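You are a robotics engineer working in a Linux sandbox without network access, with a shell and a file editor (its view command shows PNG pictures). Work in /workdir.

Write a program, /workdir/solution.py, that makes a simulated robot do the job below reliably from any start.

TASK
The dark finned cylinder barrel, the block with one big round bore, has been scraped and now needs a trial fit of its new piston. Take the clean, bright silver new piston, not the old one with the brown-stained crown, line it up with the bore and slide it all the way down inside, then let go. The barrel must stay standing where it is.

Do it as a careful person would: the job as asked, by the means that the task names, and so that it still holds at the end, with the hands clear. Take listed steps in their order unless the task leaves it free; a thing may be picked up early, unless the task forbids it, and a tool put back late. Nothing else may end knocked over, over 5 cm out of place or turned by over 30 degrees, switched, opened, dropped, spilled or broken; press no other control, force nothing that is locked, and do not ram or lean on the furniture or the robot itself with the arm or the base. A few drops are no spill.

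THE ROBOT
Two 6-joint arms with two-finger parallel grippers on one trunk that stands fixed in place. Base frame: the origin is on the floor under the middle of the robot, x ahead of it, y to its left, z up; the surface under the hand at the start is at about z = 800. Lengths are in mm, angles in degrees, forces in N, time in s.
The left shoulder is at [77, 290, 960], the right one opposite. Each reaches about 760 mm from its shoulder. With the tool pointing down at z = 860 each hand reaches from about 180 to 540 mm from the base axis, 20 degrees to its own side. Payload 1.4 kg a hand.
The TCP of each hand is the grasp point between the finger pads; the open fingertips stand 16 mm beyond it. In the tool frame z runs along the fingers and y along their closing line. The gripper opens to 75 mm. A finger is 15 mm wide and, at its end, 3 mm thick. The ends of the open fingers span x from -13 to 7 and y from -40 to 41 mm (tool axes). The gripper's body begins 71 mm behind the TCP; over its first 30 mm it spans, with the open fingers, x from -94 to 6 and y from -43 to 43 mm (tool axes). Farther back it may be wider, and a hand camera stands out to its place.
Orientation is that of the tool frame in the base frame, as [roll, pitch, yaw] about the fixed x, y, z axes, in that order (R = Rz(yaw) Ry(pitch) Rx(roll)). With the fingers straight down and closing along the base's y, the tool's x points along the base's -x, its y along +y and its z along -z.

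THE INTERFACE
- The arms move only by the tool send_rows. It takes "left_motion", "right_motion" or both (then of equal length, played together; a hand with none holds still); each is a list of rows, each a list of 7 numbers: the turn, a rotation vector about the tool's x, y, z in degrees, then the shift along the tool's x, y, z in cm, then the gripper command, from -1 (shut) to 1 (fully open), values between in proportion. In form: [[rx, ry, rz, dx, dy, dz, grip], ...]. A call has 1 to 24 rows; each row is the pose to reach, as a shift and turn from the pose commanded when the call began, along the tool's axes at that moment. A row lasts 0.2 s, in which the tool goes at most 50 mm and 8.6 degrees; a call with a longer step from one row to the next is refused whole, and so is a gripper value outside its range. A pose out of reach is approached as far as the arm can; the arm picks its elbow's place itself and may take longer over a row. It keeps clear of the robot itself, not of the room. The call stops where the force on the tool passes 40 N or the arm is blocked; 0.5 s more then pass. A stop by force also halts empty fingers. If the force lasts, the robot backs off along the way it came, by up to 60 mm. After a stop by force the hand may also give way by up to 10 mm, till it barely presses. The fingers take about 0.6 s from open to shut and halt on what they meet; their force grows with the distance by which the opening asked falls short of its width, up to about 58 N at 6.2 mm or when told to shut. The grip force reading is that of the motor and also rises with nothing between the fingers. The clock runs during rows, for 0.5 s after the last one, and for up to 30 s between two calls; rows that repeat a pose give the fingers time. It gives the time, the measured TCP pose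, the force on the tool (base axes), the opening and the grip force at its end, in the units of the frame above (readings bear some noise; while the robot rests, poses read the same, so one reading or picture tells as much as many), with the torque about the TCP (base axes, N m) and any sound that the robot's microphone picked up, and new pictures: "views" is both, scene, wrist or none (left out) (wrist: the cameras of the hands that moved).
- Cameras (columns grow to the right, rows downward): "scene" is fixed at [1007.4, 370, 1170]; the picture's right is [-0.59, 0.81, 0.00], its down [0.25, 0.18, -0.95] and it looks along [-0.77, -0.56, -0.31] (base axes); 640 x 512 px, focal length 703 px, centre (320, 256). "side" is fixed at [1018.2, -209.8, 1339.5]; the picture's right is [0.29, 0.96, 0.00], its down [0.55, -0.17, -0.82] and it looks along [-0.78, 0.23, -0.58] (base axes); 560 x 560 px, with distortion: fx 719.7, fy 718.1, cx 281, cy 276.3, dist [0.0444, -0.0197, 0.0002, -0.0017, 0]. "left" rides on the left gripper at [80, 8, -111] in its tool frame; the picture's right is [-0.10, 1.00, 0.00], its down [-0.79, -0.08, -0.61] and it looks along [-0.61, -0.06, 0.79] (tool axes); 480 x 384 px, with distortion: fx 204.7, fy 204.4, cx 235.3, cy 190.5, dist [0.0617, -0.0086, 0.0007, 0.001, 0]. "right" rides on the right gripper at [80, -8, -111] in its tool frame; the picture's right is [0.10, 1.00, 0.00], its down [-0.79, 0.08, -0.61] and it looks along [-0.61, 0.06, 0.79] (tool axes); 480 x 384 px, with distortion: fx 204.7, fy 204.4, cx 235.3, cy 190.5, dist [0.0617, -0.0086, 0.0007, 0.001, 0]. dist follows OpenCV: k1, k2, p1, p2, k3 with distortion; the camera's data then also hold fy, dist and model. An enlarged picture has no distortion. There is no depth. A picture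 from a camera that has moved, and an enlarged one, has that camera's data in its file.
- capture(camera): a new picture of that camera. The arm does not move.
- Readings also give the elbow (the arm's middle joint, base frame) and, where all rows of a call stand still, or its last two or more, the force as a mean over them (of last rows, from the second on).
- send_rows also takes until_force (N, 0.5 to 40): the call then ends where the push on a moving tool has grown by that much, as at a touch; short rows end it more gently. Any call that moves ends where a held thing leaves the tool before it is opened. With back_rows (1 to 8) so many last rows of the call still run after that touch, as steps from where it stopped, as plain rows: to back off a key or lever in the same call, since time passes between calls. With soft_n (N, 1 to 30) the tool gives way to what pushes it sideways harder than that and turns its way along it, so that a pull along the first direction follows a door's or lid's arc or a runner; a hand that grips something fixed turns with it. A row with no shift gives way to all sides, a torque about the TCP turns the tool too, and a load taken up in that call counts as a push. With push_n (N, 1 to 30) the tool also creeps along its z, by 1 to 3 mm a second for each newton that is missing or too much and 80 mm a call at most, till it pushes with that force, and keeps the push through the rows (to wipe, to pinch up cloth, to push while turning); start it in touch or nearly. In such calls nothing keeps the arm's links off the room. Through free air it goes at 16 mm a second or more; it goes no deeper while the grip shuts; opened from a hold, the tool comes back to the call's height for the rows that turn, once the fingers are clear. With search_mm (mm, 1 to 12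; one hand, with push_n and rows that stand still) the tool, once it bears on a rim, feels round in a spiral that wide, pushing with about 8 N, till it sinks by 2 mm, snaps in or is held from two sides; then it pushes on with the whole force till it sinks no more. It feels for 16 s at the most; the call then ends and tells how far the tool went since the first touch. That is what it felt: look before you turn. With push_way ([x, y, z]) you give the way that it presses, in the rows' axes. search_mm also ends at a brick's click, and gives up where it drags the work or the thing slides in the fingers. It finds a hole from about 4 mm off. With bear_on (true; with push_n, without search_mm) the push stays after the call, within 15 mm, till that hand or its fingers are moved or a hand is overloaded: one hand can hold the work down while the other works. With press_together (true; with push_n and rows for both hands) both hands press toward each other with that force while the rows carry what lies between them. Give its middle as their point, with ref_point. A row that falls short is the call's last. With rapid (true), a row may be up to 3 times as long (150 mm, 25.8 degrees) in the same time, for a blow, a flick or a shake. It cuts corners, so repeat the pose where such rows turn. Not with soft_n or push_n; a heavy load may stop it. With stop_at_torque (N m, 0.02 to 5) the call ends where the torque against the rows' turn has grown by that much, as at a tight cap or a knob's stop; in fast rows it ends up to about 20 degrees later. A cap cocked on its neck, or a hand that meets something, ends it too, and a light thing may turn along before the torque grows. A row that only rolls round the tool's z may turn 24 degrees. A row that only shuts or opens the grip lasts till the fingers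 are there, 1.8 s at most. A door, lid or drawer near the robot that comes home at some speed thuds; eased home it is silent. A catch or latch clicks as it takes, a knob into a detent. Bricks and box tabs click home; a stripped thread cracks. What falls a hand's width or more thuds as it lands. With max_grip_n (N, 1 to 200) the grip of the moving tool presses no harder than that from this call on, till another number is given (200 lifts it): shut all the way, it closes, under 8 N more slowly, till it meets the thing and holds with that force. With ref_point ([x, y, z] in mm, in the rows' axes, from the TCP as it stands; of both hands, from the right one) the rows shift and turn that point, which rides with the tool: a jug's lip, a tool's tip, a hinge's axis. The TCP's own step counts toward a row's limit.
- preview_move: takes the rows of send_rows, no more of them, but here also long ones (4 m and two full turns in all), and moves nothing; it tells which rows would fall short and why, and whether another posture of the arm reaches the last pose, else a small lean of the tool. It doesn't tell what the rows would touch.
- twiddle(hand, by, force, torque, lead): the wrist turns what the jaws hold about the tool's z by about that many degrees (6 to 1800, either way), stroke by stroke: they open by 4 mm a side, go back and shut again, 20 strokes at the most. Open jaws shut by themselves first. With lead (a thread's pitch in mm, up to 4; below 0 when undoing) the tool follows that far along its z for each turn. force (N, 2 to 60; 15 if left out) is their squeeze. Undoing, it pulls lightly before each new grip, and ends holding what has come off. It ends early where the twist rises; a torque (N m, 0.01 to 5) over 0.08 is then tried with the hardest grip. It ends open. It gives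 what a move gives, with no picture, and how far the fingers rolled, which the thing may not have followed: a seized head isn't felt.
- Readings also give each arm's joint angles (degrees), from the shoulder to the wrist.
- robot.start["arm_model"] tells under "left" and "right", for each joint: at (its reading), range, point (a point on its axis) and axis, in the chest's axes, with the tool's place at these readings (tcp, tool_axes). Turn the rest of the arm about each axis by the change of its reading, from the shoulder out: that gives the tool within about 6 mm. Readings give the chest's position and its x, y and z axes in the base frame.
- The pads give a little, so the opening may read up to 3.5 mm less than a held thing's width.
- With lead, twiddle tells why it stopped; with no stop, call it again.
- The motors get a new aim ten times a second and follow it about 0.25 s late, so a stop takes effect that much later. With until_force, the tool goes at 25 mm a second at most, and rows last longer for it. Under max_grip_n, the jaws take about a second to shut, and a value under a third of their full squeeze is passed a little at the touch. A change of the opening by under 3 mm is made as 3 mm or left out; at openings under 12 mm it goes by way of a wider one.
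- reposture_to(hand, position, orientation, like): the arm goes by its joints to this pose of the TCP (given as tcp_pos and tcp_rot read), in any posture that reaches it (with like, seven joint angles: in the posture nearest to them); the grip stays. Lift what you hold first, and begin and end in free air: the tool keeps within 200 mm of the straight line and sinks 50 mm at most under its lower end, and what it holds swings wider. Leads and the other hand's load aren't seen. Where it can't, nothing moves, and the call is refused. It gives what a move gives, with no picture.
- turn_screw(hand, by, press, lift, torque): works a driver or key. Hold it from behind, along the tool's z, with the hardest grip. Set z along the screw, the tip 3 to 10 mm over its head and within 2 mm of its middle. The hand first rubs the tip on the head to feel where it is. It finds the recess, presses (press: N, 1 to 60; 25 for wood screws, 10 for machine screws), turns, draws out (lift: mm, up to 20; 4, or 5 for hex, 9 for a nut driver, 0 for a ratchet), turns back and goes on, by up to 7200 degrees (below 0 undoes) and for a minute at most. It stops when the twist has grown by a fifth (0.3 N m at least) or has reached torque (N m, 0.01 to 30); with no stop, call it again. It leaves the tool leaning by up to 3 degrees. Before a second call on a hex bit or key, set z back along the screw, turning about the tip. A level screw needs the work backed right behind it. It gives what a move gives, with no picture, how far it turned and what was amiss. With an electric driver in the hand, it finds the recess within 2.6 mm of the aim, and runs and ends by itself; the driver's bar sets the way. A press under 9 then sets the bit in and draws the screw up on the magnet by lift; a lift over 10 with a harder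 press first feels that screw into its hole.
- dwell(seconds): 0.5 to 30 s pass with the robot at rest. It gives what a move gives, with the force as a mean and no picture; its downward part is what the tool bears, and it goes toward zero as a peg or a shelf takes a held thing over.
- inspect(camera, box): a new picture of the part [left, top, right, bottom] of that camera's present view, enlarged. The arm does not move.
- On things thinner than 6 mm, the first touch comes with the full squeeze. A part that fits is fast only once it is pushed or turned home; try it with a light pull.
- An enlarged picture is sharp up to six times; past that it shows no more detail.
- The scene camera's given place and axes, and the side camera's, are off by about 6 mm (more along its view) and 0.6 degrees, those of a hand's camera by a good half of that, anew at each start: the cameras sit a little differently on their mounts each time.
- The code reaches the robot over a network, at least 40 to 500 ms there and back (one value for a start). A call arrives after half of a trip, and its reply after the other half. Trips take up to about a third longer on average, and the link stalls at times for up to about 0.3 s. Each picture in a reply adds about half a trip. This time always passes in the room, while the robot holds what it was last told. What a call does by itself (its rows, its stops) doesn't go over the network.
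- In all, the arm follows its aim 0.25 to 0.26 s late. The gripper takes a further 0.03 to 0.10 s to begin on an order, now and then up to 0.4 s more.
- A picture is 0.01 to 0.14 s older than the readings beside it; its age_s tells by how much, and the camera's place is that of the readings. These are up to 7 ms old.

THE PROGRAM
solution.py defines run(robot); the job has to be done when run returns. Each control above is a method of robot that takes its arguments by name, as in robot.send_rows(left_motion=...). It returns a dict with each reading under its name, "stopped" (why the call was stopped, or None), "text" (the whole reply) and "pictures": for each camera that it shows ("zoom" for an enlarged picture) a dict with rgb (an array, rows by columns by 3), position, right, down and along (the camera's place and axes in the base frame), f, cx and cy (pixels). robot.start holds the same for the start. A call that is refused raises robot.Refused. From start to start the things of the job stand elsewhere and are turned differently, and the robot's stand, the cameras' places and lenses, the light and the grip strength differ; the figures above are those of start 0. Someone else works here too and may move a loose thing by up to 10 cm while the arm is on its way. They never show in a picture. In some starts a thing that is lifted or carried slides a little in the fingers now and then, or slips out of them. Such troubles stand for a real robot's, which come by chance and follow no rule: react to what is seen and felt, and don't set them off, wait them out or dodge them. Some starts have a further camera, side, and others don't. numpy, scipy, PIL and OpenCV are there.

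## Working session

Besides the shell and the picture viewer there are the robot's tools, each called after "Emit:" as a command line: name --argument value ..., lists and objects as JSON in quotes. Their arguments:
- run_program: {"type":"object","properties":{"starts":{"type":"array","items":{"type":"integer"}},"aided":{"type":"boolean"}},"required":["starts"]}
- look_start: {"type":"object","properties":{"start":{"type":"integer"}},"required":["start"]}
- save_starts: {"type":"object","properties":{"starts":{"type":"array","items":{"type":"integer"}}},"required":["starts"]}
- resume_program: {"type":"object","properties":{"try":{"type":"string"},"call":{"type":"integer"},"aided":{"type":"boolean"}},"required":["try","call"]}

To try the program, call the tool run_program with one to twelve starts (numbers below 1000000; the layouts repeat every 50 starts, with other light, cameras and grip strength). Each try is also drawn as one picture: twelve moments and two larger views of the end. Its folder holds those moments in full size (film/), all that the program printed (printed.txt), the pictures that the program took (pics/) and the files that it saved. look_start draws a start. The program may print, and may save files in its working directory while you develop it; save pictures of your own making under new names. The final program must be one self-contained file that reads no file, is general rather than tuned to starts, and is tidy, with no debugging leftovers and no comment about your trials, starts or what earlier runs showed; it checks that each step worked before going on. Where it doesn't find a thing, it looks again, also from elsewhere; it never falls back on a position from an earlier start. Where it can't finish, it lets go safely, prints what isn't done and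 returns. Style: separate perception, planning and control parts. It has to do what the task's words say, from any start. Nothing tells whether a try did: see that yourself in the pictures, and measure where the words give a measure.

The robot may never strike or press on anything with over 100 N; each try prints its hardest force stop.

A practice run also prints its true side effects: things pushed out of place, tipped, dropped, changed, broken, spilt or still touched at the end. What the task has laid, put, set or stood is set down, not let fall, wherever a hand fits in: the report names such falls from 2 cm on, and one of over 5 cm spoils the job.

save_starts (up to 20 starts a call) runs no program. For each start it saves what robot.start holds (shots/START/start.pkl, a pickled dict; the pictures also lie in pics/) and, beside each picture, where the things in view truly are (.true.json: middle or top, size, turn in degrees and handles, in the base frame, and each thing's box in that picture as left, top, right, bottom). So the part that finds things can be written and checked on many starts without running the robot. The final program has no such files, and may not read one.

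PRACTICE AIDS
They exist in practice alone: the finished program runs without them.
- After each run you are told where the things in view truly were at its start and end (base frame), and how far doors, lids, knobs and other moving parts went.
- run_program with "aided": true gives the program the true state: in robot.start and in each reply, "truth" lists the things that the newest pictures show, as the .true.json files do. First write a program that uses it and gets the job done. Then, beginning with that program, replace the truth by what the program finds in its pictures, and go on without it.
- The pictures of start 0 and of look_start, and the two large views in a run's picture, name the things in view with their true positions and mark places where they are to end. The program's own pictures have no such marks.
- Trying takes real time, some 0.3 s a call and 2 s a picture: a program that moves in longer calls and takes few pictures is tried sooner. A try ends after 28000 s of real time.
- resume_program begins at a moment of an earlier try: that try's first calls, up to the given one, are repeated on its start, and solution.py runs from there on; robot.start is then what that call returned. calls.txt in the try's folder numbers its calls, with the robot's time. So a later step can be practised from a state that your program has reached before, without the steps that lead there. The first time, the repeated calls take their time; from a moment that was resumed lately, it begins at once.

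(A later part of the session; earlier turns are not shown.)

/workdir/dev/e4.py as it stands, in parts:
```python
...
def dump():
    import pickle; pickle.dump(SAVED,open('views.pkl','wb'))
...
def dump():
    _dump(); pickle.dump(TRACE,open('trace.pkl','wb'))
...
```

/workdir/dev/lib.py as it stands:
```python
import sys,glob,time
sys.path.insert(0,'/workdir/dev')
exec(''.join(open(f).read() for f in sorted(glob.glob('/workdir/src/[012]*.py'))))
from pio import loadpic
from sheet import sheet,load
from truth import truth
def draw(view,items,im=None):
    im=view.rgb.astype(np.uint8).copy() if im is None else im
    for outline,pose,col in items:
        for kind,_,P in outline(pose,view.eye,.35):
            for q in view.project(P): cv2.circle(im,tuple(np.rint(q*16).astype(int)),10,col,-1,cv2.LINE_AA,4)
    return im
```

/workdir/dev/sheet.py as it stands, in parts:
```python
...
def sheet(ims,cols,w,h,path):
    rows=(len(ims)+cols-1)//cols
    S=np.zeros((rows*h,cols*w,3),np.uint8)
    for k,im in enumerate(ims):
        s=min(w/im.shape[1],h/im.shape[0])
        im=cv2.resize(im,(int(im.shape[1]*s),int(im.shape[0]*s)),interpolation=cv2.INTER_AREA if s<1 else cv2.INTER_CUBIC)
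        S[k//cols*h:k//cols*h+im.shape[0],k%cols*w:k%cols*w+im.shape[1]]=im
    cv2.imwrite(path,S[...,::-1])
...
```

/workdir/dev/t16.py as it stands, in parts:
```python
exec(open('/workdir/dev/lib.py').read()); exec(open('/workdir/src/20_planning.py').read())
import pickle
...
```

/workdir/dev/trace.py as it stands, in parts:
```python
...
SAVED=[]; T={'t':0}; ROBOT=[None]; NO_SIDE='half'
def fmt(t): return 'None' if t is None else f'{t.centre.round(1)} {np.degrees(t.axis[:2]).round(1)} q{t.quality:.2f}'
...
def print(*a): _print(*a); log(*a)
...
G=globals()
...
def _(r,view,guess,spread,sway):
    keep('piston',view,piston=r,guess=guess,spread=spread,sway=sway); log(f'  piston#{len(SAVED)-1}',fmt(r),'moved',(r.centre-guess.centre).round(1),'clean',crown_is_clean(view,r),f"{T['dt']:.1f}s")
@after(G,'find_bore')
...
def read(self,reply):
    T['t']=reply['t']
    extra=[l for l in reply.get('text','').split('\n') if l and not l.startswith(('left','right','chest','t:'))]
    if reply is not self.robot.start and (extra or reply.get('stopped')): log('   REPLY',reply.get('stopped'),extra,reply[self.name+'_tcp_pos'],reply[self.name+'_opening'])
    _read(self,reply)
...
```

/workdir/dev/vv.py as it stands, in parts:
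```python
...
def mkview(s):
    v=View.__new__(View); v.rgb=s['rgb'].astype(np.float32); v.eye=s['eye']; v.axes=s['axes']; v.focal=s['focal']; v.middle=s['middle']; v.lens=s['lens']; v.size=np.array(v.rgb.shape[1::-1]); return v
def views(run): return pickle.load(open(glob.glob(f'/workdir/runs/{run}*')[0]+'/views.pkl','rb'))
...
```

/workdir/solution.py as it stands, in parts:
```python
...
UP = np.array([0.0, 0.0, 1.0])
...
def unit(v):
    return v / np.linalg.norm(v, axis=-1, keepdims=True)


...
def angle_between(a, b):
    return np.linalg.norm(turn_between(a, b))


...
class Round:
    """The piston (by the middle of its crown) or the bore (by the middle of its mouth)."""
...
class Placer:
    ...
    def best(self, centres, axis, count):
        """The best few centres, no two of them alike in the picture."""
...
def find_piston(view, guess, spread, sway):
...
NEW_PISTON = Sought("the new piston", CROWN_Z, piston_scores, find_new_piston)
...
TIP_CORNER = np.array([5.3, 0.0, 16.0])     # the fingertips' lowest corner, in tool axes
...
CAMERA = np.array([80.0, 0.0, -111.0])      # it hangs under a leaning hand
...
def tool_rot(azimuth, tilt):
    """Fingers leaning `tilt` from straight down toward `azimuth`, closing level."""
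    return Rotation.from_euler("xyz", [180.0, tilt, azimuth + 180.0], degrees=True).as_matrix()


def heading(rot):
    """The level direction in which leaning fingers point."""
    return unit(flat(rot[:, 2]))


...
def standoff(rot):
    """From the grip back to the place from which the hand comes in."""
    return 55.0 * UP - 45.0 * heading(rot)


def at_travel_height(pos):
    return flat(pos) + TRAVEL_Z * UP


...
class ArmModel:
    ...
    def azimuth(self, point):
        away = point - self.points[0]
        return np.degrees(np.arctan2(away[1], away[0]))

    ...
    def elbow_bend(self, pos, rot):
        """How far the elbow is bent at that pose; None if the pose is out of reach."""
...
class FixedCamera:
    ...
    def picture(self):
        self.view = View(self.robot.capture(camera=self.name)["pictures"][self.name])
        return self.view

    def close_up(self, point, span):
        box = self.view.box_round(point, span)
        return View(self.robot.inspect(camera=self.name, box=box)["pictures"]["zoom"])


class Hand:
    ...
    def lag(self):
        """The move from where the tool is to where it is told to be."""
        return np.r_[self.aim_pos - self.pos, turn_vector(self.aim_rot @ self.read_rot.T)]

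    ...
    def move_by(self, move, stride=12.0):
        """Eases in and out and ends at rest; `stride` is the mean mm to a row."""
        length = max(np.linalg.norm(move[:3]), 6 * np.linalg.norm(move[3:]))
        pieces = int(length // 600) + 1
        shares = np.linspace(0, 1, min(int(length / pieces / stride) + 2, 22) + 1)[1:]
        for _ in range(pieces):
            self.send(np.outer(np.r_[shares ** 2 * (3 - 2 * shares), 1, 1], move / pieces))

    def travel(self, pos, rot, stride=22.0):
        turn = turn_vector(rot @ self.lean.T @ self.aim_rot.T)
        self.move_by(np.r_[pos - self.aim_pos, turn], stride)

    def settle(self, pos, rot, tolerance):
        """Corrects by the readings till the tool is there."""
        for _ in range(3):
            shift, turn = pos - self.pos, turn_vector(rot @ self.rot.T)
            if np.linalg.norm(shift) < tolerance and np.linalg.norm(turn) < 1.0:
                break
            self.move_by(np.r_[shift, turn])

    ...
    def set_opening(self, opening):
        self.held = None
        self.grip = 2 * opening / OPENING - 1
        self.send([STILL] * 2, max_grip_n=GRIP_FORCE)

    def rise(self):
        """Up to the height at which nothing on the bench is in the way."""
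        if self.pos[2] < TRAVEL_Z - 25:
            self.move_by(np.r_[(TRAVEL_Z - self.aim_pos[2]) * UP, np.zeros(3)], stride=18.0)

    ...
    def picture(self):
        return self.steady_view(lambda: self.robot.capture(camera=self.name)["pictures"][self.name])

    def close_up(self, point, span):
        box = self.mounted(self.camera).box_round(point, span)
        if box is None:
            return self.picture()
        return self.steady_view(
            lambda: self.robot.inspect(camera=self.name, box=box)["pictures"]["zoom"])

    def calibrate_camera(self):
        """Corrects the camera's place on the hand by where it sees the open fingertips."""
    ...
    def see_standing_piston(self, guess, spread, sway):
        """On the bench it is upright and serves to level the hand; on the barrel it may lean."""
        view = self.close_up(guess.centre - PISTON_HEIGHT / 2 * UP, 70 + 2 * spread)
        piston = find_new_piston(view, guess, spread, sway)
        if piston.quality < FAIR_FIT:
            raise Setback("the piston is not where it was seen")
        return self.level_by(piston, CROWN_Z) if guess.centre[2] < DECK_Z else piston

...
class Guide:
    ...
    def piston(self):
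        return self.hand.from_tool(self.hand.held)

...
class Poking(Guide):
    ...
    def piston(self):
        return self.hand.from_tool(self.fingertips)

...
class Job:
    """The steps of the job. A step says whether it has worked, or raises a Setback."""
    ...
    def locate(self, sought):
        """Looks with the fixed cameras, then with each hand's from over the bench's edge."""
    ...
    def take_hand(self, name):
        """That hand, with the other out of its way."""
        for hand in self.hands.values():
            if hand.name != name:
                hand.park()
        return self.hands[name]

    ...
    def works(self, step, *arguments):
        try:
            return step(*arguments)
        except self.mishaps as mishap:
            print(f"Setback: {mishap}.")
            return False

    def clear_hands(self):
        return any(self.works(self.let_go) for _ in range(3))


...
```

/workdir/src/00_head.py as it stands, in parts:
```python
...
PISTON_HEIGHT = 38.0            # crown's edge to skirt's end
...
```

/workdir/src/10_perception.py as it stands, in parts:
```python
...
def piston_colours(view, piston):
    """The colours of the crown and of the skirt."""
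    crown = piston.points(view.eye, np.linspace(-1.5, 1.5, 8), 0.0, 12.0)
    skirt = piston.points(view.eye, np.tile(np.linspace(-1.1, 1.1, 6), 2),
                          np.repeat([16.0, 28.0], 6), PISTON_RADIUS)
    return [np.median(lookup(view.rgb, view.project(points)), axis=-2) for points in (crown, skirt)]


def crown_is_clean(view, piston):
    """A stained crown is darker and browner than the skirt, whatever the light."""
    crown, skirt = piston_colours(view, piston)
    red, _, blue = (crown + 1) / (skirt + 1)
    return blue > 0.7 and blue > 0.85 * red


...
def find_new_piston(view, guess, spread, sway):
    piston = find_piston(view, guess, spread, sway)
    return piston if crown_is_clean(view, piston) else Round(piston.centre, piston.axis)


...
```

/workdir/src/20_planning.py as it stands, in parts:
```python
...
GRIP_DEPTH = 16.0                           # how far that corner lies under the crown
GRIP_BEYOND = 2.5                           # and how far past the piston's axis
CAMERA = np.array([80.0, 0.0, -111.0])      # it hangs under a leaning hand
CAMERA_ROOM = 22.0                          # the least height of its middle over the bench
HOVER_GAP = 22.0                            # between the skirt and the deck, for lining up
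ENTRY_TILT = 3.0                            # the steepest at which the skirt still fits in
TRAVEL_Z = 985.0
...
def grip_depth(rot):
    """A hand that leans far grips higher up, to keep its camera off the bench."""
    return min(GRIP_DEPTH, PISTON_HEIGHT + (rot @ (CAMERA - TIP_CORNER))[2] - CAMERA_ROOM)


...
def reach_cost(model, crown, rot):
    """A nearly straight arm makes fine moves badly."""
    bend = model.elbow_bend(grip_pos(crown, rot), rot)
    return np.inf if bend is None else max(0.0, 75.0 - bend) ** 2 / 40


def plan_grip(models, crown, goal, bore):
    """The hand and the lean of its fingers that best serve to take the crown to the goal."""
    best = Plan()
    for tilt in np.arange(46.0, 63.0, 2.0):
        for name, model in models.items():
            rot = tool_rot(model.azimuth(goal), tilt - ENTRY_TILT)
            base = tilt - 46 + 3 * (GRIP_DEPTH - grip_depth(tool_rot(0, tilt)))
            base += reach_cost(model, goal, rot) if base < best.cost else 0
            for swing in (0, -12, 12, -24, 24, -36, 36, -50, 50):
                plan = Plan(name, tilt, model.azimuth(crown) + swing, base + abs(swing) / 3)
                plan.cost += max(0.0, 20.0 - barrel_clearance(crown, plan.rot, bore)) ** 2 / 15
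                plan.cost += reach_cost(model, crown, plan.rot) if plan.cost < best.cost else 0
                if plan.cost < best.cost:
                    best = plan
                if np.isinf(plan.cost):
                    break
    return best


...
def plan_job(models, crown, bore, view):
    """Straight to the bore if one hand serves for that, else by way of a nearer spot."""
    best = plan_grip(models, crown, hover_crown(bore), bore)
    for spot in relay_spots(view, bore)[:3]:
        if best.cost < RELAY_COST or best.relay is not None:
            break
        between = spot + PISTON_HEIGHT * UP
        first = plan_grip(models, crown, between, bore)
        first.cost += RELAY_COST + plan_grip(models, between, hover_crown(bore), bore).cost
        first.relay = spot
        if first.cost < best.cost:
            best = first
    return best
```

View /workdir/dev/s.png

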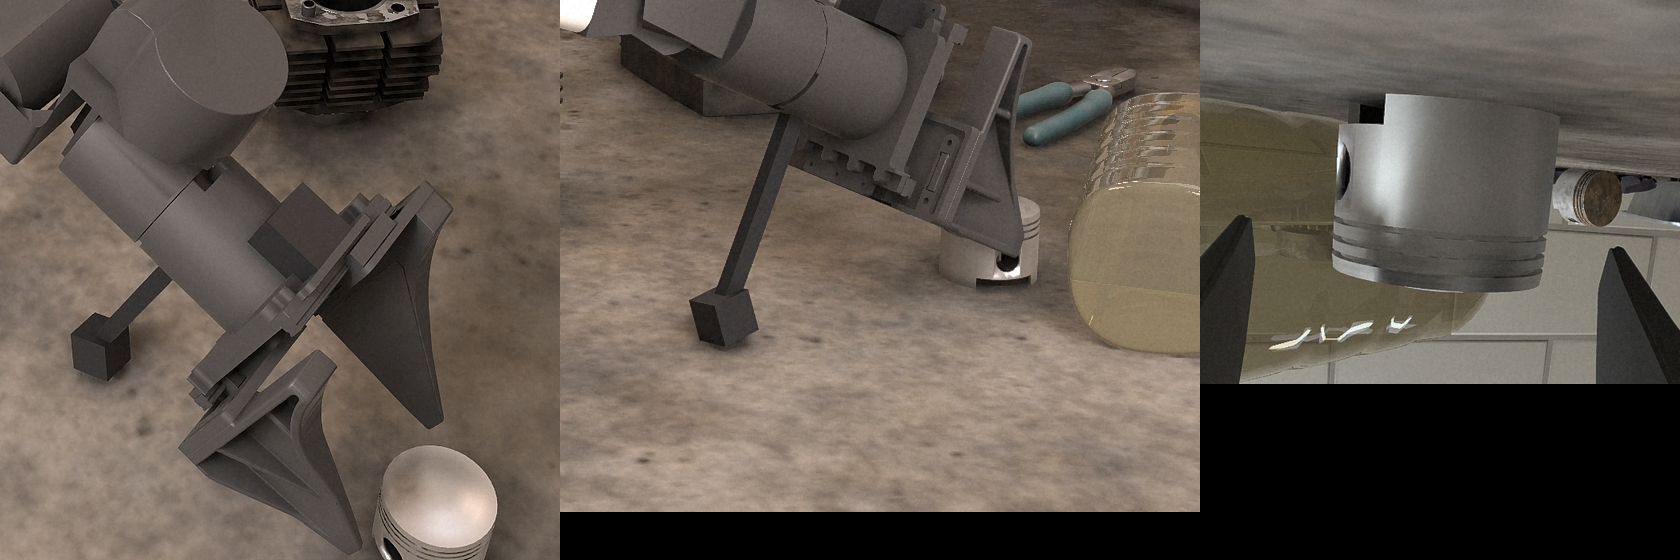

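```bash
cd /workdir && cat > dev/m26.py <<'E'
# experiment: drag by crown
NO_SIDE=False
from PIL import Image
def snap(job,name,pt,span):
    for c in job.cameras:
        c.picture(); Image.fromarray(c.close_up(pt,span).rgb.astype(np.uint8)).save(f'{name}_{c.name}.png')
def run(robot):
    robot.start['pictures']={n:robot.capture(camera=n)['pictures'][n] for n in('scene','side','left','right')}
    job=Job(robot)
    crown=job.locate(NEW_PISTON)
    hand=job.hands['right']
    rot=tool_rot(hand.model.azimuth(crown),TILT)
    hand.travel(at_travel_height(crown+3*standoff(rot)),rot); hand.calibrate_camera()
    p=hand.see_standing_piston(Round(crown,UP),45,7)
    h=heading(rot)
    def goal(p,short): return p.centre-short*h-rot@TIP_CORNER
    def tip(): 
        t=hand.pos+hand.rot@TIP_CORNER-p.centre
        return np.round([t@h,t@np.cross(UP,h),t[2]],1),'tilt',round(angle_between(hand.rot[:,2],-UP),1),'cam z',round((hand.pos+hand.rot@CAMERA)[2]-800,1),'bend',hand.angles[2],'lag',hand.lag.round(1)
    hand.set_opening(0)
    for short,up in ((70,45),(35,20),(15,12)):
        hand.settle(goal(p,short)+up*UP,rot,2.5); p=hand.see_standing_piston(p,10,3); print(short,tip(),hand.model.elbow_bend(goal(p,short),rot))
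    hand.move_by(np.r_[-30*UP,0,0,0]); print(tip())
    snap(job,'a',hand.pos-50*heading(rot),260)
    for k in range(4):
        hand.move_by(np.r_[-15*h,0,0,0],4); print(tip()); q=find_piston(hand.close_up(p.centre-19*UP,130),Round(p.centre-10*(k+1)*h,UP),30,5); print('  piston',fmt(q))
    snap(job,'b',hand.pos-50*heading(rot),260)
    hand.rise()
    pickle.dump(SAVED,open('views.pkl','wb'))
TILT=66.5
E
cat src/*.py dev/trace.py dev/m26.py > solution.py
```

```text
(no output)
```

Emit:
resume_program --try "053_start5" --call 12

```text
start 5: the program ran to its end; ended at 73 s after 34 calls; force stops 0; side effects: none; picture: runs/055_start5/film.png
truly, at the start (base frame, mm): new piston middle [716.0, -42.0, 820.0], turned -90.0 degrees; cylinder bore top [528.0, 100.0, 800.0], turned 92.0 degrees; dowel pin middle [519.0, 135.0, 888.0], turned 62.0 degrees; dowel pin middle [537.0, 65.0, 888.0], turned 62.0 degrees; cylinder barrel middle [520.0, 106.0, 844.0], turned 62.0 degrees
truly, at the end (base frame, mm): new piston middle [783.0, -63.0, 820.0], turned -91.0 degrees; cylinder bore top [528.0, 100.0, 800.0], turned 92.0 degrees; petrol bottle middle [882.0, -71.0, 843.0], turned 149.0 degrees; dowel pin middle [537.0, 65.0, 888.0], turned 62.0 degrees; cylinder barrel middle [520.0, 106.0, 844.0], turned 62.0 degrees; dowel pin middle [519.0, 135.0, 888.0], turned 62.0 degrees; bottle cap middle [947.0, 38.0, 843.0], turned 149.0 degrees; pliers middle [970.0, 220.0, 808.0], turned 38.0 degrees
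70 (array([-68.6,   3. ,  45.6]), 'tilt', np.float64(66.1), 'cam z', np.float64(66.7), 'bend', np.float64(64.8), 'lag', array([ 0.8, -1.2, -9.9,  0.6,  0.7, -0.2])) 68.49022370993083
35 (array([-34.7,   0.4,  22.1]), 'tilt', np.float64(66.8), 'cam z', np.float64(41.5), 'bend', np.float64(47.4), 'lag', array([  1.4,  -2.5, -12.2,   0.4,   1.2,  -0.2])) 48.327265479825286
15 (array([-12.9,  -0.8,  13.1]), 'tilt', np.float64(66.8), 'cam z', np.float64(32.6), 'bend', np.float64(20.6), 'lag', array([ -0.6,  -2.5, -14. ,   0.3,   1.2,  -0.1])) 27.145246075717615
(array([-8.5, -1.1,  0.4]), 'tilt', np.float64(68.8), 'cam z', np.float64(14.6), 'bend', np.float64(23.2), 'lag', array([ -4.4,  -3.5, -30.7,  -0.3,   3.2,  -0.1]))
(array([-14.2,  -1.2,   9.1]), 'tilt', np.float64(71.9), 'cam z', np.float64(15.6), 'bend', np.float64(41.0), 'lag', array([-12.9,  -6.1, -38.7,  -1.3,   6. ,  -0.1]))
  piston [785.8 -65.  836.7] [0.2 0. ] q0.70
(array([-28.3,  -1.2,   9.2]), 'tilt', np.float64(71.9), 'cam z', np.float64(15.7), 'bend', np.float64(52.2), 'lag', array([-13.7,  -6.5, -38.8,  -1.3,   6. ,  -0.2]))
  piston [786.1 -65.1 836.3] [0.2 0. ] q0.69
(array([-42.8,  -1. ,   9.5]), 'tilt', np.float64(72.0), 'cam z', np.float64(15.8), 'bend', np.float64(61.2), 'lag', array([-14. ,  -6.8, -39.1,  -1.3,   6.1,  -0.2]))
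  piston [785.9 -65.7 835.9] [0.3 0.1] q0.70
(array([-56.7,  -1.1,   9.8]), 'tilt', np.float64(72.2), 'cam z', np.float64(15.5), 'bend', np.float64(68.6), 'lag', array([-15.1,  -7. , -39.3,  -1.4,   6.3,  -0.2]))
  piston [786.  -65.7 836. ] [0.2 0.1] q0.72
```

```bash
cd /workdir && python3 - <<'E'
s=open('dev/m26.py').read()
s=s.replace("TILT=66.5","TILT=63.5").replace("(15,12)","(17,8)").replace("np.r_[-30*UP,0,0,0]","np.r_[-17*UP,0,0,0]")
open('dev/m26.py','w').write(s)
E
cat src/*.py dev/trace.py dev/m26.py > solution.py
```

```text
(no output)
```

Emit:
resume_program --try "053_start5" --call 12

```text
start 5: the program ran to its end; ended at 76 s after 36 calls; force stops 0; side effects: none; picture: runs/056_start5/film.png
truly, at the start (base frame, mm): new piston middle [716.0, -42.0, 820.0], turned -90.0 degrees; cylinder bore top [528.0, 100.0, 800.0], turned 92.0 degrees; dowel pin middle [519.0, 135.0, 888.0], turned 62.0 degrees; dowel pin middle [537.0, 65.0, 888.0], turned 62.0 degrees; cylinder barrel middle [520.0, 106.0, 844.0], turned 62.0 degrees
truly, at the end (base frame, mm): new piston middle [783.0, -63.0, 820.0], turned -91.0 degrees; cylinder bore top [528.0, 100.0, 800.0], turned 92.0 degrees; petrol bottle middle [882.0, -71.0, 843.0], turned 149.0 degrees; dowel pin middle [537.0, 65.0, 888.0], turned 62.0 degrees; cylinder barrel middle [520.0, 106.0, 844.0], turned 62.0 degrees; dowel pin middle [519.0, 135.0, 888.0], turned 62.0 degrees; bottle cap middle [947.0, 38.0, 843.0], turned 149.0 degrees; pliers middle [970.0, 220.0, 808.0], turned 38.0 degrees
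70 (array([-69.2,   2.9,  45. ]), 'tilt', np.float64(62.9), 'cam z', np.float64(74.5), 'bend', np.float64(59.4), 'lag', array([ 1.7, -1.2, -8.9,  0.9,  0.5, -0.1])) 64.21239742455009
35 (array([-33.7,  -0.3,  22.5]), 'tilt', np.float64(64.2), 'cam z', np.float64(48.6), 'bend', np.float64(39.0), 'lag', array([  0.9,  -2.1, -11.7,   0.3,   1. ,  -0.2])) 40.91231375948634
17 (array([-20. ,  -2.2,   4.9]), 'tilt', np.float64(63.2), 'cam z', np.float64(33.4), 'bend', np.float64(15.7), 'lag', array([ 14.2,   3.5, -21.1,  -0.8,   1.8,  -0.4])) None
(array([-15.2,  -2. ,   1.1]), 'tilt', np.float64(65.4), 'cam z', np.float64(24.1), 'bend', np.float64(21.7), 'lag', array([ 10.2,   1.8, -33.9,  -1.4,   3.9,  -0.4]))
(array([-31.2,  -2.2, -11.2]), 'tilt', np.float64(64.4), 'cam z', np.float64(14.4), 'bend', np.float64(41.4), 'lag', array([ 10.8,   2.3, -21.8,  -1.1,   2.9,  -0.4]))
  piston [785.5 -63.9 837.6] [0.3 0.2] q0.66
(array([-46.4,  -2.3, -12.3]), 'tilt', np.float64(64.1), 'cam z', np.float64(14.1), 'bend', np.float64(52.5), 'lag', array([ 10.9,   2.5, -20.8,  -1. ,   2.6,  -0.5]))
  piston [785.5 -64.7 837.5] [0.4 0.2] q0.68
(array([-60.5,  -2.1, -12.8]), 'tilt', np.float64(64.1), 'cam z', np.float64(13.6), 'bend', np.float64(61.1), 'lag', array([ 10.1,   2. , -20.3,  -1. ,   2.6,  -0.5]))
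  piston [786.  -64.8 837. ] [0.4 0.3] q0.69
(array([-74.7,  -2.4, -11.8]), 'tilt', np.float64(64.4), 'cam z', np.float64(13.8), 'bend', np.float64(68.8), 'lag', array([  9.3,   2.1, -21.2,  -1.1,   2.9,  -0.4]))
  piston [785.9 -65.4 836.7] [0.2 0.2] q0.70
```

```bash
cd /workdir && python3 - <<'E'
s=open('dev/m26.py').read()
a=s.index("    hand.set_opening(0)"); b=s.index("    snap(job,'b'")
s=s[:a]+'''    for short,up in ((70,45),(35,10),(20,-4),(15,-5),(15,-5)):
        hand.settle(goal(p,short)+up*UP,rot,2.0); p=hand.see_standing_piston(p,10,3); print(short,tip(),hand.model.elbow_bend(goal(p,short),rot))
    hand.set_opening(0); print(hand.opening,tip())
    snap(job,'a',hand.pos-50*heading(rot),260)
    for k in range(3):
        hand.move_by(np.r_[-20*h+2*UP,0,0,0],4); print(hand.opening,tip()); q=find_piston(hand.close_up(p.centre-19*UP,130),Round(p.centre-20*(k+1)*h,UP),30,5); print('  piston',fmt(q))
'''+s[b:].replace("    hand.rise()","    hand.set_opening(75); hand.rise()").replace("63.5","65")
open('dev/m27.py','w').write(s)
E
cat src/*.py dev/trace.py dev/m27.py > solution.py
```

```text
(no output)
```

Emit:
resume_program --try "053_start5" --call 12

```text
start 5: the program ran to its end; ended at 96 s after 43 calls; force stops 0; side effects: none; picture: runs/057_start5/film.png
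truly, at the start (base frame, mm): new piston middle [716.0, -42.0, 820.0], turned -90.0 degrees; cylinder bore top [528.0, 100.0, 800.0], turned 92.0 degrees; dowel pin middle [519.0, 135.0, 888.0], turned 62.0 degrees; dowel pin middle [537.0, 65.0, 888.0], turned 62.0 degrees; cylinder barrel middle [520.0, 106.0, 844.0], turned 62.0 degrees
truly, at the end (base frame, mm): new piston middle [795.0, -58.0, 820.0], turned -71.0 degrees; cylinder bore top [528.0, 100.0, 800.0], turned 92.0 degrees; petrol bottle middle [882.0, -71.0, 843.0], turned 149.0 degrees; dowel pin middle [537.0, 65.0, 888.0], turned 62.0 degrees; cylinder barrel middle [520.0, 106.0, 844.0], turned 62.0 degrees; dowel pin middle [519.0, 135.0, 888.0], turned 62.0 degrees; bottle cap middle [947.0, 38.0, 843.0], turned 149.0 degrees; pliers middle [970.0, 220.0, 808.0], turned 38.0 degrees
70 (array([-67.4,   1.1,  47. ]), 'tilt', np.float64(65.1), 'cam z', np.float64(70.7), 'bend', np.float64(62.4), 'lag', array([ -0.9,  -2.3, -14.8,   0.3,   1.1,  -0.3])) 66.57562601324214
35 (array([-33.6,  -1.9,  10.6]), 'tilt', np.float64(64.8), 'cam z', np.float64(35.1), 'bend', np.float64(42.2), 'lag', array([ -0.3,  -2.1, -12.7,   0.3,   1. ,  -0.1])) 44.64415960316101
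20 (array([-19.4,  -2.3,  -2.8]), 'tilt', np.float64(65.2), 'cam z', np.float64(20.6), 'bend', np.float64(26.5), 'lag', array([ -0.9,  -1.5, -14.3,   0.3,   1.2,   0. ])) 28.049023273352784
15 (array([-16.1,  -2.2,  -6.9]), 'tilt', np.float64(64.7), 'cam z', np.float64(17.8), 'bend', np.float64(18.2), 'lag', array([ 5. ,  3.4, -8.9,  0.1,  1.3,  0.2])) 18.289277083833905
15 (array([-14.8,   0.5,  -5.3]), 'tilt', np.float64(64.9), 'cam z', np.float64(18.8), 'bend', np.float64(17.3), 'lag', array([  6.5,   4.6, -11.1,   0. ,   1.5,  -0.2])) 20.687972404985693
0.0 (array([-15.3,   1. ,  -5.9]), 'tilt', np.float64(65.0), 'cam z', np.float64(18.0), 'bend', np.float64(16.4), 'lag', array([  7.1,   4.3, -10.6,  -0.1,   1.6,  -0. ]))
0.0 (array([-31.7,   1.4,  -8.1]), 'tilt', np.float64(65.3), 'cam z', np.float64(15.0), 'bend', np.float64(43.5), 'lag', array([ 3.9,  2.8, -6.3, -0.2,  1.9, -0. ]))
  piston [797.1 -56.7 838.2] [0.4 0.4] q0.64
0.0 (array([-52. ,   1.1, -10.1]), 'tilt', np.float64(64.7), 'cam z', np.float64(14.6), 'bend', np.float64(56.7), 'lag', array([ 4. ,  3.1, -2.5,  0. ,  1.3, -0. ]))
  piston [797.4 -57.6 838.2] [0.3 0.4] q0.67
0.0 (array([-73.9,   1.4, -11.9]), 'tilt', np.float64(64.0), 'cam z', np.float64(14.6), 'bend', np.float64(67.6), 'lag', array([ 5.7,  3.4,  1.2,  0.2,  0.6, -0. ]))
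  piston [770.8 -63.9 839.4] [1.6 0.7] q0.35
```

```bash
cd /workdir && cat > dev/m28.py <<'E'
NO_SIDE=False
def run(robot):
    global GRIP_FORCE
    job=Job(robot)
    crown=job.locate(NEW_PISTON)
    hand=job.take_hand('right')
    rot=tool_rot(hand.model.azimuth(crown),65)
    hand.travel(at_travel_height(crown+3*standoff(rot)),rot); hand.calibrate_camera()
    p=hand.see_standing_piston(Round(crown,UP),45,7)
    h=heading(rot)
    def goal(p,short): return p.centre-short*h-rot@TIP_CORNER
    def tip(): 
        t=hand.pos+hand.rot@TIP_CORNER-p.centre
        return np.round([t@h,t@np.cross(UP,h),t[2]],1),'cam z',round(float((hand.pos+hand.rot@CAMERA)[2])-800,1)
    for short,up in ((70,45),(35,10)):
        hand.settle(goal(p,short)+up*UP,rot,2.0); p=hand.see_standing_piston(p,45,3)
    for GRIP_FORCE in (7,25):
      for short in (6,9,11,13,15):
        for _ in range(2): hand.settle(goal(p,short)-5*UP,rot,1.0); p=hand.see_standing_piston(p,10,3)
        t=tip(); hand.set_opening(0); o=hand.opening
        hand.move_by(np.r_[-12*h+3*UP,0,0,0],3); o2=hand.opening
        hand.set_opening(75); q=hand.see_standing_piston(p,20,3)
        print(GRIP_FORCE,short,t,'open',o,o2,'moved',round(float((q.centre-p.centre)@h),1)); p=q
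    hand.rise()
E
cat src/*.py dev/trace.py dev/m28.py > solution.py
```

```text
(no output)
```

Emit:
run_program --starts '[25]'

```text
start 25: the program ran to its end; ended at 221 s after 134 calls; force stops 0; side effects: none; picture: runs/058_start25/film.png
truly, at the start (base frame, mm): new piston middle [718.0, -50.0, 820.0], turned -115.0 degrees; cylinder bore top [490.0, 131.0, 800.0], turned 177.0 degrees; dowel pin middle [455.0, 125.0, 888.0], turned 147.0 degrees; cylinder barrel middle [483.0, 124.0, 844.0], turned 147.0 degrees; dowel pin middle [525.0, 136.0, 888.0], turned 147.0 degrees
truly, at the end (base frame, mm): new piston middle [786.0, -29.0, 820.0], turned -125.0 degrees; cylinder bore top [490.0, 131.0, 800.0], turned 177.0 degrees; dowel pin middle [455.0, 125.0, 888.0], turned 147.0 degrees; cylinder barrel middle [483.0, 124.0, 844.0], turned 147.0 degrees; dowel pin middle [525.0, 136.0, 888.0], turned 147.0 degrees
7 6 (array([-4.3,  0.2, -2.8]), 'cam z', 20.8) open 49.1 49.1 moved -6.9
7 9 (array([-8.9, -0.5, -4.5]), 'cam z', 19.5) open 0.6 0.6 moved 19.4
7 11 (array([-10.4,   1.6,  -7.4]), 'cam z', 17.0) open 0.4 0.4 moved 18.3
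7 13 (array([-11.9,  -1.8,  -4. ]), 'cam z', 26.1) open 0.0 0.0 moved 16.6
7 15 (array([-14.1,   1.7,  -7.9]), 'cam z', 16.3) open 0.0 0.0 moved 13.6
25 6 (array([-17.8,  -2.9,   1.8]), 'cam z', 24.5) open 0.0 0.0 moved 6.5
25 9 (array([-25.3,  -0.5,  -0.4]), 'cam z', 22.2) open 0.0 0.0 moved -0.1
25 11 (array([-25.5,  -0.6,   8.1]), 'cam z', 29.4) open 0.0 0.0 moved -1.1
25 13 (array([-25.8,   0.8,   8. ]), 'cam z', 29.7) open 0.0 0.0 moved -1.0
25 15 (array([-26.9,   1.6,   6.1]), 'cam z', 29.0) open 0.0 0.0 moved -0.6
```

```bash
cd /workdir && python3 - <<'E'
p='src/20_planning.py'; s=open(p).read()
s=s.replace('''GRIP_BEYOND = 2.5                           # and how far past the piston's axis
''','''GRIP_BEYOND = 2.5                           # and how far past the piston's axis
LEAST_GRIP_DEPTH = 6.0
FIRM_TILTS = tuple(range(46, 63, 2))        # leans of the hand that leave it a firm grip,
FAR_TILTS = (64, 65)                        # and those that only serve to fetch the piston nearer
''')
s=s.replace('''CAMERA_ROOM = 22.0                          # the least height of its middle over the bench''','''CAMERA_ROOM = 22.0                          # a safe height of its middle over the bench''')
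s=s.replace('''    return min(GRIP_DEPTH, PISTON_HEIGHT + (rot @ (CAMERA - TIP_CORNER))[2] - CAMERA_ROOM)
''','''    depth = PISTON_HEIGHT + (rot @ (CAMERA - TIP_CORNER))[2] - CAMERA_ROOM
    return np.clip(depth, LEAST_GRIP_DEPTH, GRIP_DEPTH)
''')
s=s.replace('def plan_grip(models, crown, goal, bore):','def plan_grip(models, crown, goal, bore, tilts=FIRM_TILTS):')
s=s.replace('for tilt in np.arange(46.0, 63.0, 2.0):','for tilt in tilts:')
s=s.replace('base = tilt - 46 + 3','base = tilt - tilts[0] + 3')
s=s.replace('first = plan_grip(models, crown, between, bore)\n','first = plan_grip(models, crown, between, bore, FIRM_TILTS + FAR_TILTS)\n')
open(p,'w').write(s)
E
python3 dev/vv.py 053_start49 piston 3 >/dev/null; python3 - <<'E'
exec(open('/workdir/dev/vv.py').read().split("if __name__")[0])
ims=[]
for run,ks in (('053_start49',(20,22,23,24)),('053_start2',(14,18)),('053_start33',(20,22))):
    V=views(run)
    for k in ks: ims.append(draw(mkview(V[k]),[(piston_outline,Round(*V[k]['piston']),(255,0,0))]))
sheet(ims,4,480,384,'/workdir/dev/s.png')
E
```

```text
(no output)
```

View /workdir/dev/s.png

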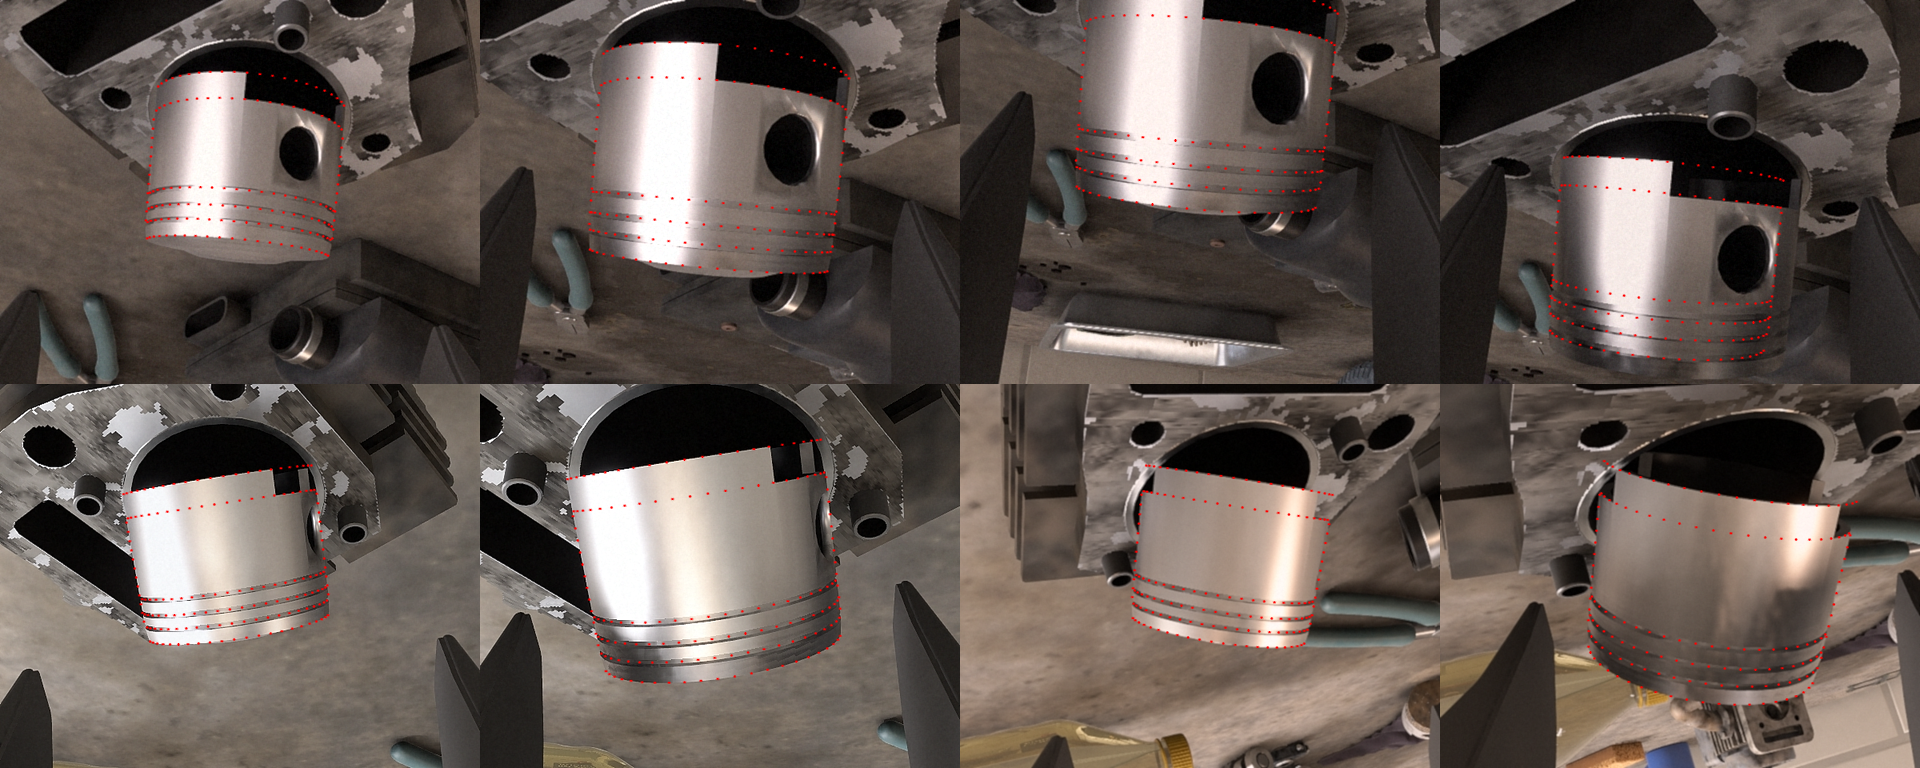

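```bash
cd /workdir && grep -H "clean False" runs/04[5-9]*/log.txt runs/05*/log.txt | awk '{for(i=1;i<=NF;i++) if($i ~ /^q0/){q=substr($i,2); if(q>0.42) print}}' | cut -c1-170 | head -30
python3 - <<'E'
p='src/10_perception.py'; s=open(p).read()
s=s.replace('''def crown_is_clean(view, piston):
    """A stained crown is darker and browner than the skirt, whatever the light."""
    crown, skirt = piston_colours(view, piston)
    red, _, blue = (crown + 1) / (skirt + 1)
    return blue > 0.7 and blue > 0.85 * red
''','''def crown_looks_stained(view, piston):
    """A stained crown is darker and browner than the skirt, whatever the light."""
    crown, skirt = piston_colours(view, piston)
    red, _, blue = (crown + 1) / (skirt + 1)
    in_sight = unit(view.eye - piston.centre) @ piston.axis > 0.25
    return in_sight and blue < max(0.7, 0.85 * red)
''')
s=s.replace("return piston if crown_is_clean(view, piston) else Round(piston.centre, piston.axis)","return Round(piston.centre, piston.axis) if crown_looks_stained(view, piston) else piston")
open(p,'w').write(s)
p='dev/trace.py'; s=open(p).read()
s=s.replace("'clean',crown_is_clean(view,r)","'clean',not crown_looks_stained(view,r),f'el{unit(view.eye-r.centre)@r.axis:.2f}'")
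open(p,'w').write(s)
E
cat > dev/m29.py <<'E'
# squirt the piston out to about r=TARGET, then run the job
_r3=run
def run(robot):
    job=Job(robot); crown=job.locate(NEW_PISTON)
    hand=job.take_hand('right')
    rot=tool_rot(hand.model.azimuth(crown),65); h=heading(rot)
    hand.travel(at_travel_height(crown+3*standoff(rot)),rot); hand.calibrate_camera()
    p=hand.see_standing_piston(Round(crown,UP),45,7)
    r=lambda: float(np.hypot(p.centre[0]-77,p.centre[1]+290))
    hand.settle(p.centre-70*h+45*UP-rot@TIP_CORNER,rot,3); p=hand.see_standing_piston(p,45,3)
    hand.set_opening(20)
    hand.settle(p.centre-40*h-6*UP-rot@TIP_CORNER,rot,2); p=hand.see_standing_piston(p,20,3)
    for _ in range(12):
        if r()>721: break
        hand.move_by(np.r_[min(15,724-r())*h,0,0,0],3); p=hand.see_standing_piston(p,20,3); print('r',r())
    hand.move_by(np.r_[-40*h+20*UP,0,0,0]); hand.set_opening(75); job.clear_hands()
    for name,hand in job.hands.items():
        hand.sag=np.zeros(3); hand.lean=np.eye(3); hand.read(robot.dwell(seconds=.5))
    G['Job']=lambda robot:job
    _r3(robot)
E
cat src/*.py dev/trace.py dev/m29.py > solution.py
```

```text
runs/053_start2/log.txt:[85]   piston#18 [530.1 186.9 915.5] [41.4 -4.9] q0.64 moved [ 0.4  0.9 -0.6] clean False 0.1s
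runs/053_start20/log.txt:[115]   piston#25 [ 521.6 -119.5  867.9] [-0.2 -0.1] q0.51 moved [0.3 0.1 0. ] clean False 0.8s
runs/053_start20/log.txt:[115]   piston#26 [ 521.7 -119.5  868. ] [-0.2 -0.1] q0.50 moved [0.3 0.1 0. ] clean False 1.3s
runs/053_start33/log.txt:[90]   piston#22 [619.  167.8 914.4] [ 24.4 -30.3] q0.64 moved [-0.4 -0.6 -0.2] clean False 0.1s
```

Emit:
run_program --starts '[33,25,24]'

```text
start 33: the program crashed; ended at 25 s after 13 calls; force stops 0; side effects: none; picture: runs/059_start33/film.png
truly, at the start (base frame, mm): new piston middle [721.0, -1.0, 820.0], turned -106.0 degrees; cylinder bore top [608.0, 184.0, 800.0], turned 82.0 degrees; dowel pin middle [605.0, 220.0, 888.0], turned 52.0 degrees; dowel pin middle [611.0, 148.0, 888.0], turned 53.0 degrees; cylinder barrel middle [602.0, 191.0, 844.0], turned 52.0 degrees
truly, at the end (base frame, mm): new piston middle [728.0, -91.0, 820.0], turned -105.0 degrees; cylinder bore top [608.0, 184.0, 800.0], turned 82.0 degrees; dowel pin middle [611.0, 148.0, 888.0], turned 53.0 degrees; petrol bottle middle [882.0, -71.0, 843.0], turned 149.0 degrees; cylinder barrel middle [602.0, 191.0, 844.0], turned 52.0 degrees; dowel pin middle [605.0, 220.0, 888.0], turned 52.0 degrees; bottle cap middle [947.0, 38.0, 843.0], turned 149.0 degrees; pliers middle [970.0, 220.0, 808.0], turned 38.0 degrees; air filter box middle [784.0, 338.0, 843.0], turned -90.0 degrees
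Traceback (most recent call last):
  File "solution.py", line 1343, in run
    hand.settle(p.centre-40*h-6*UP-rot@TIP_CORNER,rot,2); p=hand.see_standing_piston(p,20,3)
                                                            ~~~~~~~~~~~~~~~~~~~~~~~~^^^^^^^^
  File "solution.py", line 925, in see_standing_piston
    raise Setback("the piston is not where it was seen")
<run_path>.Setback: the piston is not where it was seen

start 25: the program crashed; ended at 22 s after 11 calls; force stops 0; side effects: none; picture: runs/059_start25/film.png
truly, at the start (base frame, mm): new piston middle [718.0, -50.0, 820.0], turned -115.0 degrees; cylinder bore top [490.0, 131.0, 800.0], turned 177.0 degrees; dowel pin middle [455.0, 125.0, 888.0], turned 147.0 degrees; cylinder barrel middle [483.0, 124.0, 844.0], turned 147.0 degrees; dowel pin middle [525.0, 136.0, 888.0], turned 147.0 degrees
truly, at the end (base frame, mm): new piston middle [746.0, 41.0, 820.0], turned -115.0 degrees; cylinder bore top [490.0, 131.0, 800.0], turned 177.0 degrees; petrol bottle middle [882.0, -21.0, 843.0], turned 149.0 degrees; dowel pin middle [525.0, 136.0, 888.0], turned 147.0 degrees; cylinder barrel middle [483.0, 124.0, 844.0], turned 147.0 degrees; dowel pin middle [455.0, 125.0, 888.0], turned 147.0 degrees; bottle cap middle [947.0, 88.0, 843.0], turned 149.0 degrees
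Traceback (most recent call last):
  File "solution.py", line 1343, in run
    hand.settle(p.centre-40*h-6*UP-rot@TIP_CORNER,rot,2); p=hand.see_standing_piston(p,20,3)
                                                            ~~~~~~~~~~~~~~~~~~~~~~~~^^^^^^^^
  File "solution.py", line 925, in see_standing_piston
    raise Setback("the piston is not where it was seen")
<run_path>.Setback: the piston is not where it was seen

start 24: the program ran to its end; ended at 145 s after 100 calls; force stops 0; side effects: none; picture: runs/059_start24/film.png
truly, at the start (base frame, mm): new piston middle [719.0, -67.0, 820.0], turned 18.0 degrees; dowel pin middle [623.0, 104.0, 888.0], turned -99.0 degrees; cylinder barrel middle [652.0, 70.0, 844.0], turned -99.0 degrees; dowel pin middle [663.0, 44.0, 888.0], turned -99.0 degrees
truly, at the end (base frame, mm): new piston middle [760.0, -55.0, 820.0], turned 20.0 degrees; cylinder bore top [643.0, 74.0, 800.0], turned -69.0 degrees
r 680.9548439958633
r 694.618073292975
r 709.8611143583717
r 723.082605043995
Setback: the piston or the barrel is out of reach.
Setback: the piston or the barrel is out of reach.
Setback: the piston or the barrel is out of reach.
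Setback: the piston or the barrel is out of reach.
Setback: the piston or the barrel is out of reach.
Setback: the piston or the barrel is out of reach.
Setback: the piston or the barrel is out of reach.
Setback: the piston or the barrel is out of reach.
Not done: the new piston is not in the bore.
```

```bash
cd /workdir && grep PLAN runs/059_start24/log.txt | head -1 && python3 - <<'E'
p='src/20_planning.py'; s=open(p).read()
s=s.replace('''FIRM_TILTS = tuple(range(46, 63, 2))        # leans of the hand that leave it a firm grip,
FAR_TILTS = (64, 65)                        # and those that only serve to fetch the piston nearer
''','''FIRM_TILTS = range(46, 63, 2)               # leans of the hand that leave it a firm grip,
FETCH_TILT = 65                             # and one that only serves to fetch the piston nearer
''')
s=s.replace('''def plan_grip(models, crown, goal, bore, tilts=FIRM_TILTS):
    """The hand and the lean of its fingers that best serve to take the crown to the goal."""
''','''def plan_grip(models, crown, goal, bore, tilts=FIRM_TILTS, reserve=5.0):
    """The hand and the lean of its fingers that best serve to take the crown to the goal.

    The hand must reach `reserve` past the crown, whose place is not known exactly.
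    """
''')
s=s.replace('''                plan.cost += reach_cost(model, crown, plan.rot) if plan.cost < best.cost else 0
''','''                if plan.cost < best.cost:
                    plan.cost += reach_cost(model, crown + reserve * heading(plan.rot), plan.rot)
''')
s=s.replace('''        first = plan_grip(models, crown, between, bore, FIRM_TILTS + FAR_TILTS)
''','''        first = plan_grip(models, crown, between, bore)
        if np.isinf(first.cost):
            first = plan_grip(models, crown, between, bore, [FETCH_TILT], reserve=-12.0)
''')
open(p,'w').write(s)
s=open('dev/m29.py').read()
s=s.replace("def run(robot):\n    job=Job(robot); crown","def setup(job):\n    job.clear_hands(); crown")
s=s.replace("hand=job.take_hand('right')","hand=job.take_hand('right' if crown[1]<0 else 'left')").replace("p.centre[1]+290","p.centre[1]-290*hand.side")
s=s.replace("job.clear_hands()\n    for name","job.clear_hands(); return True\ndef run(robot):\n    job=Job(robot); any(job.works(setup,job) for _ in range(3))\n    for name")
s=s.replace("r()>721","r()>716").replace("724-r()","720-r()")
open('dev/m29.py','w').write(s)
E
cat dev/m29.py; cat src/*.py dev/trace.py dev/m29.py > solution.py
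```

```text
[89] PLAN Plan(hand='', tilt=0.0, azimuth=0.0, cost=inf, relay=None) [762.05 -47.85 838.  ] [646.04  81.61 888.  ] 2.0s
# squirt the piston out to about r=TARGET, then run the job
_r3=run
def setup(job):
    job.clear_hands(); crown=job.locate(NEW_PISTON)
    hand=job.take_hand('right' if crown[1]<0 else 'left')
    rot=tool_rot(hand.model.azimuth(crown),65); h=heading(rot)
    hand.travel(at_travel_height(crown+3*standoff(rot)),rot); hand.calibrate_camera()
    p=hand.see_standing_piston(Round(crown,UP),45,7)
    r=lambda: float(np.hypot(p.centre[0]-77,p.centre[1]-290*hand.side))
    hand.settle(p.centre-70*h+45*UP-rot@TIP_CORNER,rot,3); p=hand.see_standing_piston(p,45,3)
    hand.set_opening(20)
    hand.settle(p.centre-40*h-6*UP-rot@TIP_CORNER,rot,2); p=hand.see_standing_piston(p,20,3)
    for _ in range(12):
        if r()>716: break
        hand.move_by(np.r_[min(15,720-r())*h,0,0,0],3); p=hand.see_standing_piston(p,20,3); print('r',r())
    hand.move_by(np.r_[-40*h+20*UP,0,0,0]); hand.set_opening(75); job.clear_hands(); return True
def run(robot):
    job=Job(robot); any(job.works(setup,job) for _ in range(3))
    for name,hand in job.hands.items():
        hand.sag=np.zeros(3); hand.lean=np.eye(3); hand.read(robot.dwell(seconds=.5))
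    G['Job']=lambda robot:job
    _r3(robot)
```

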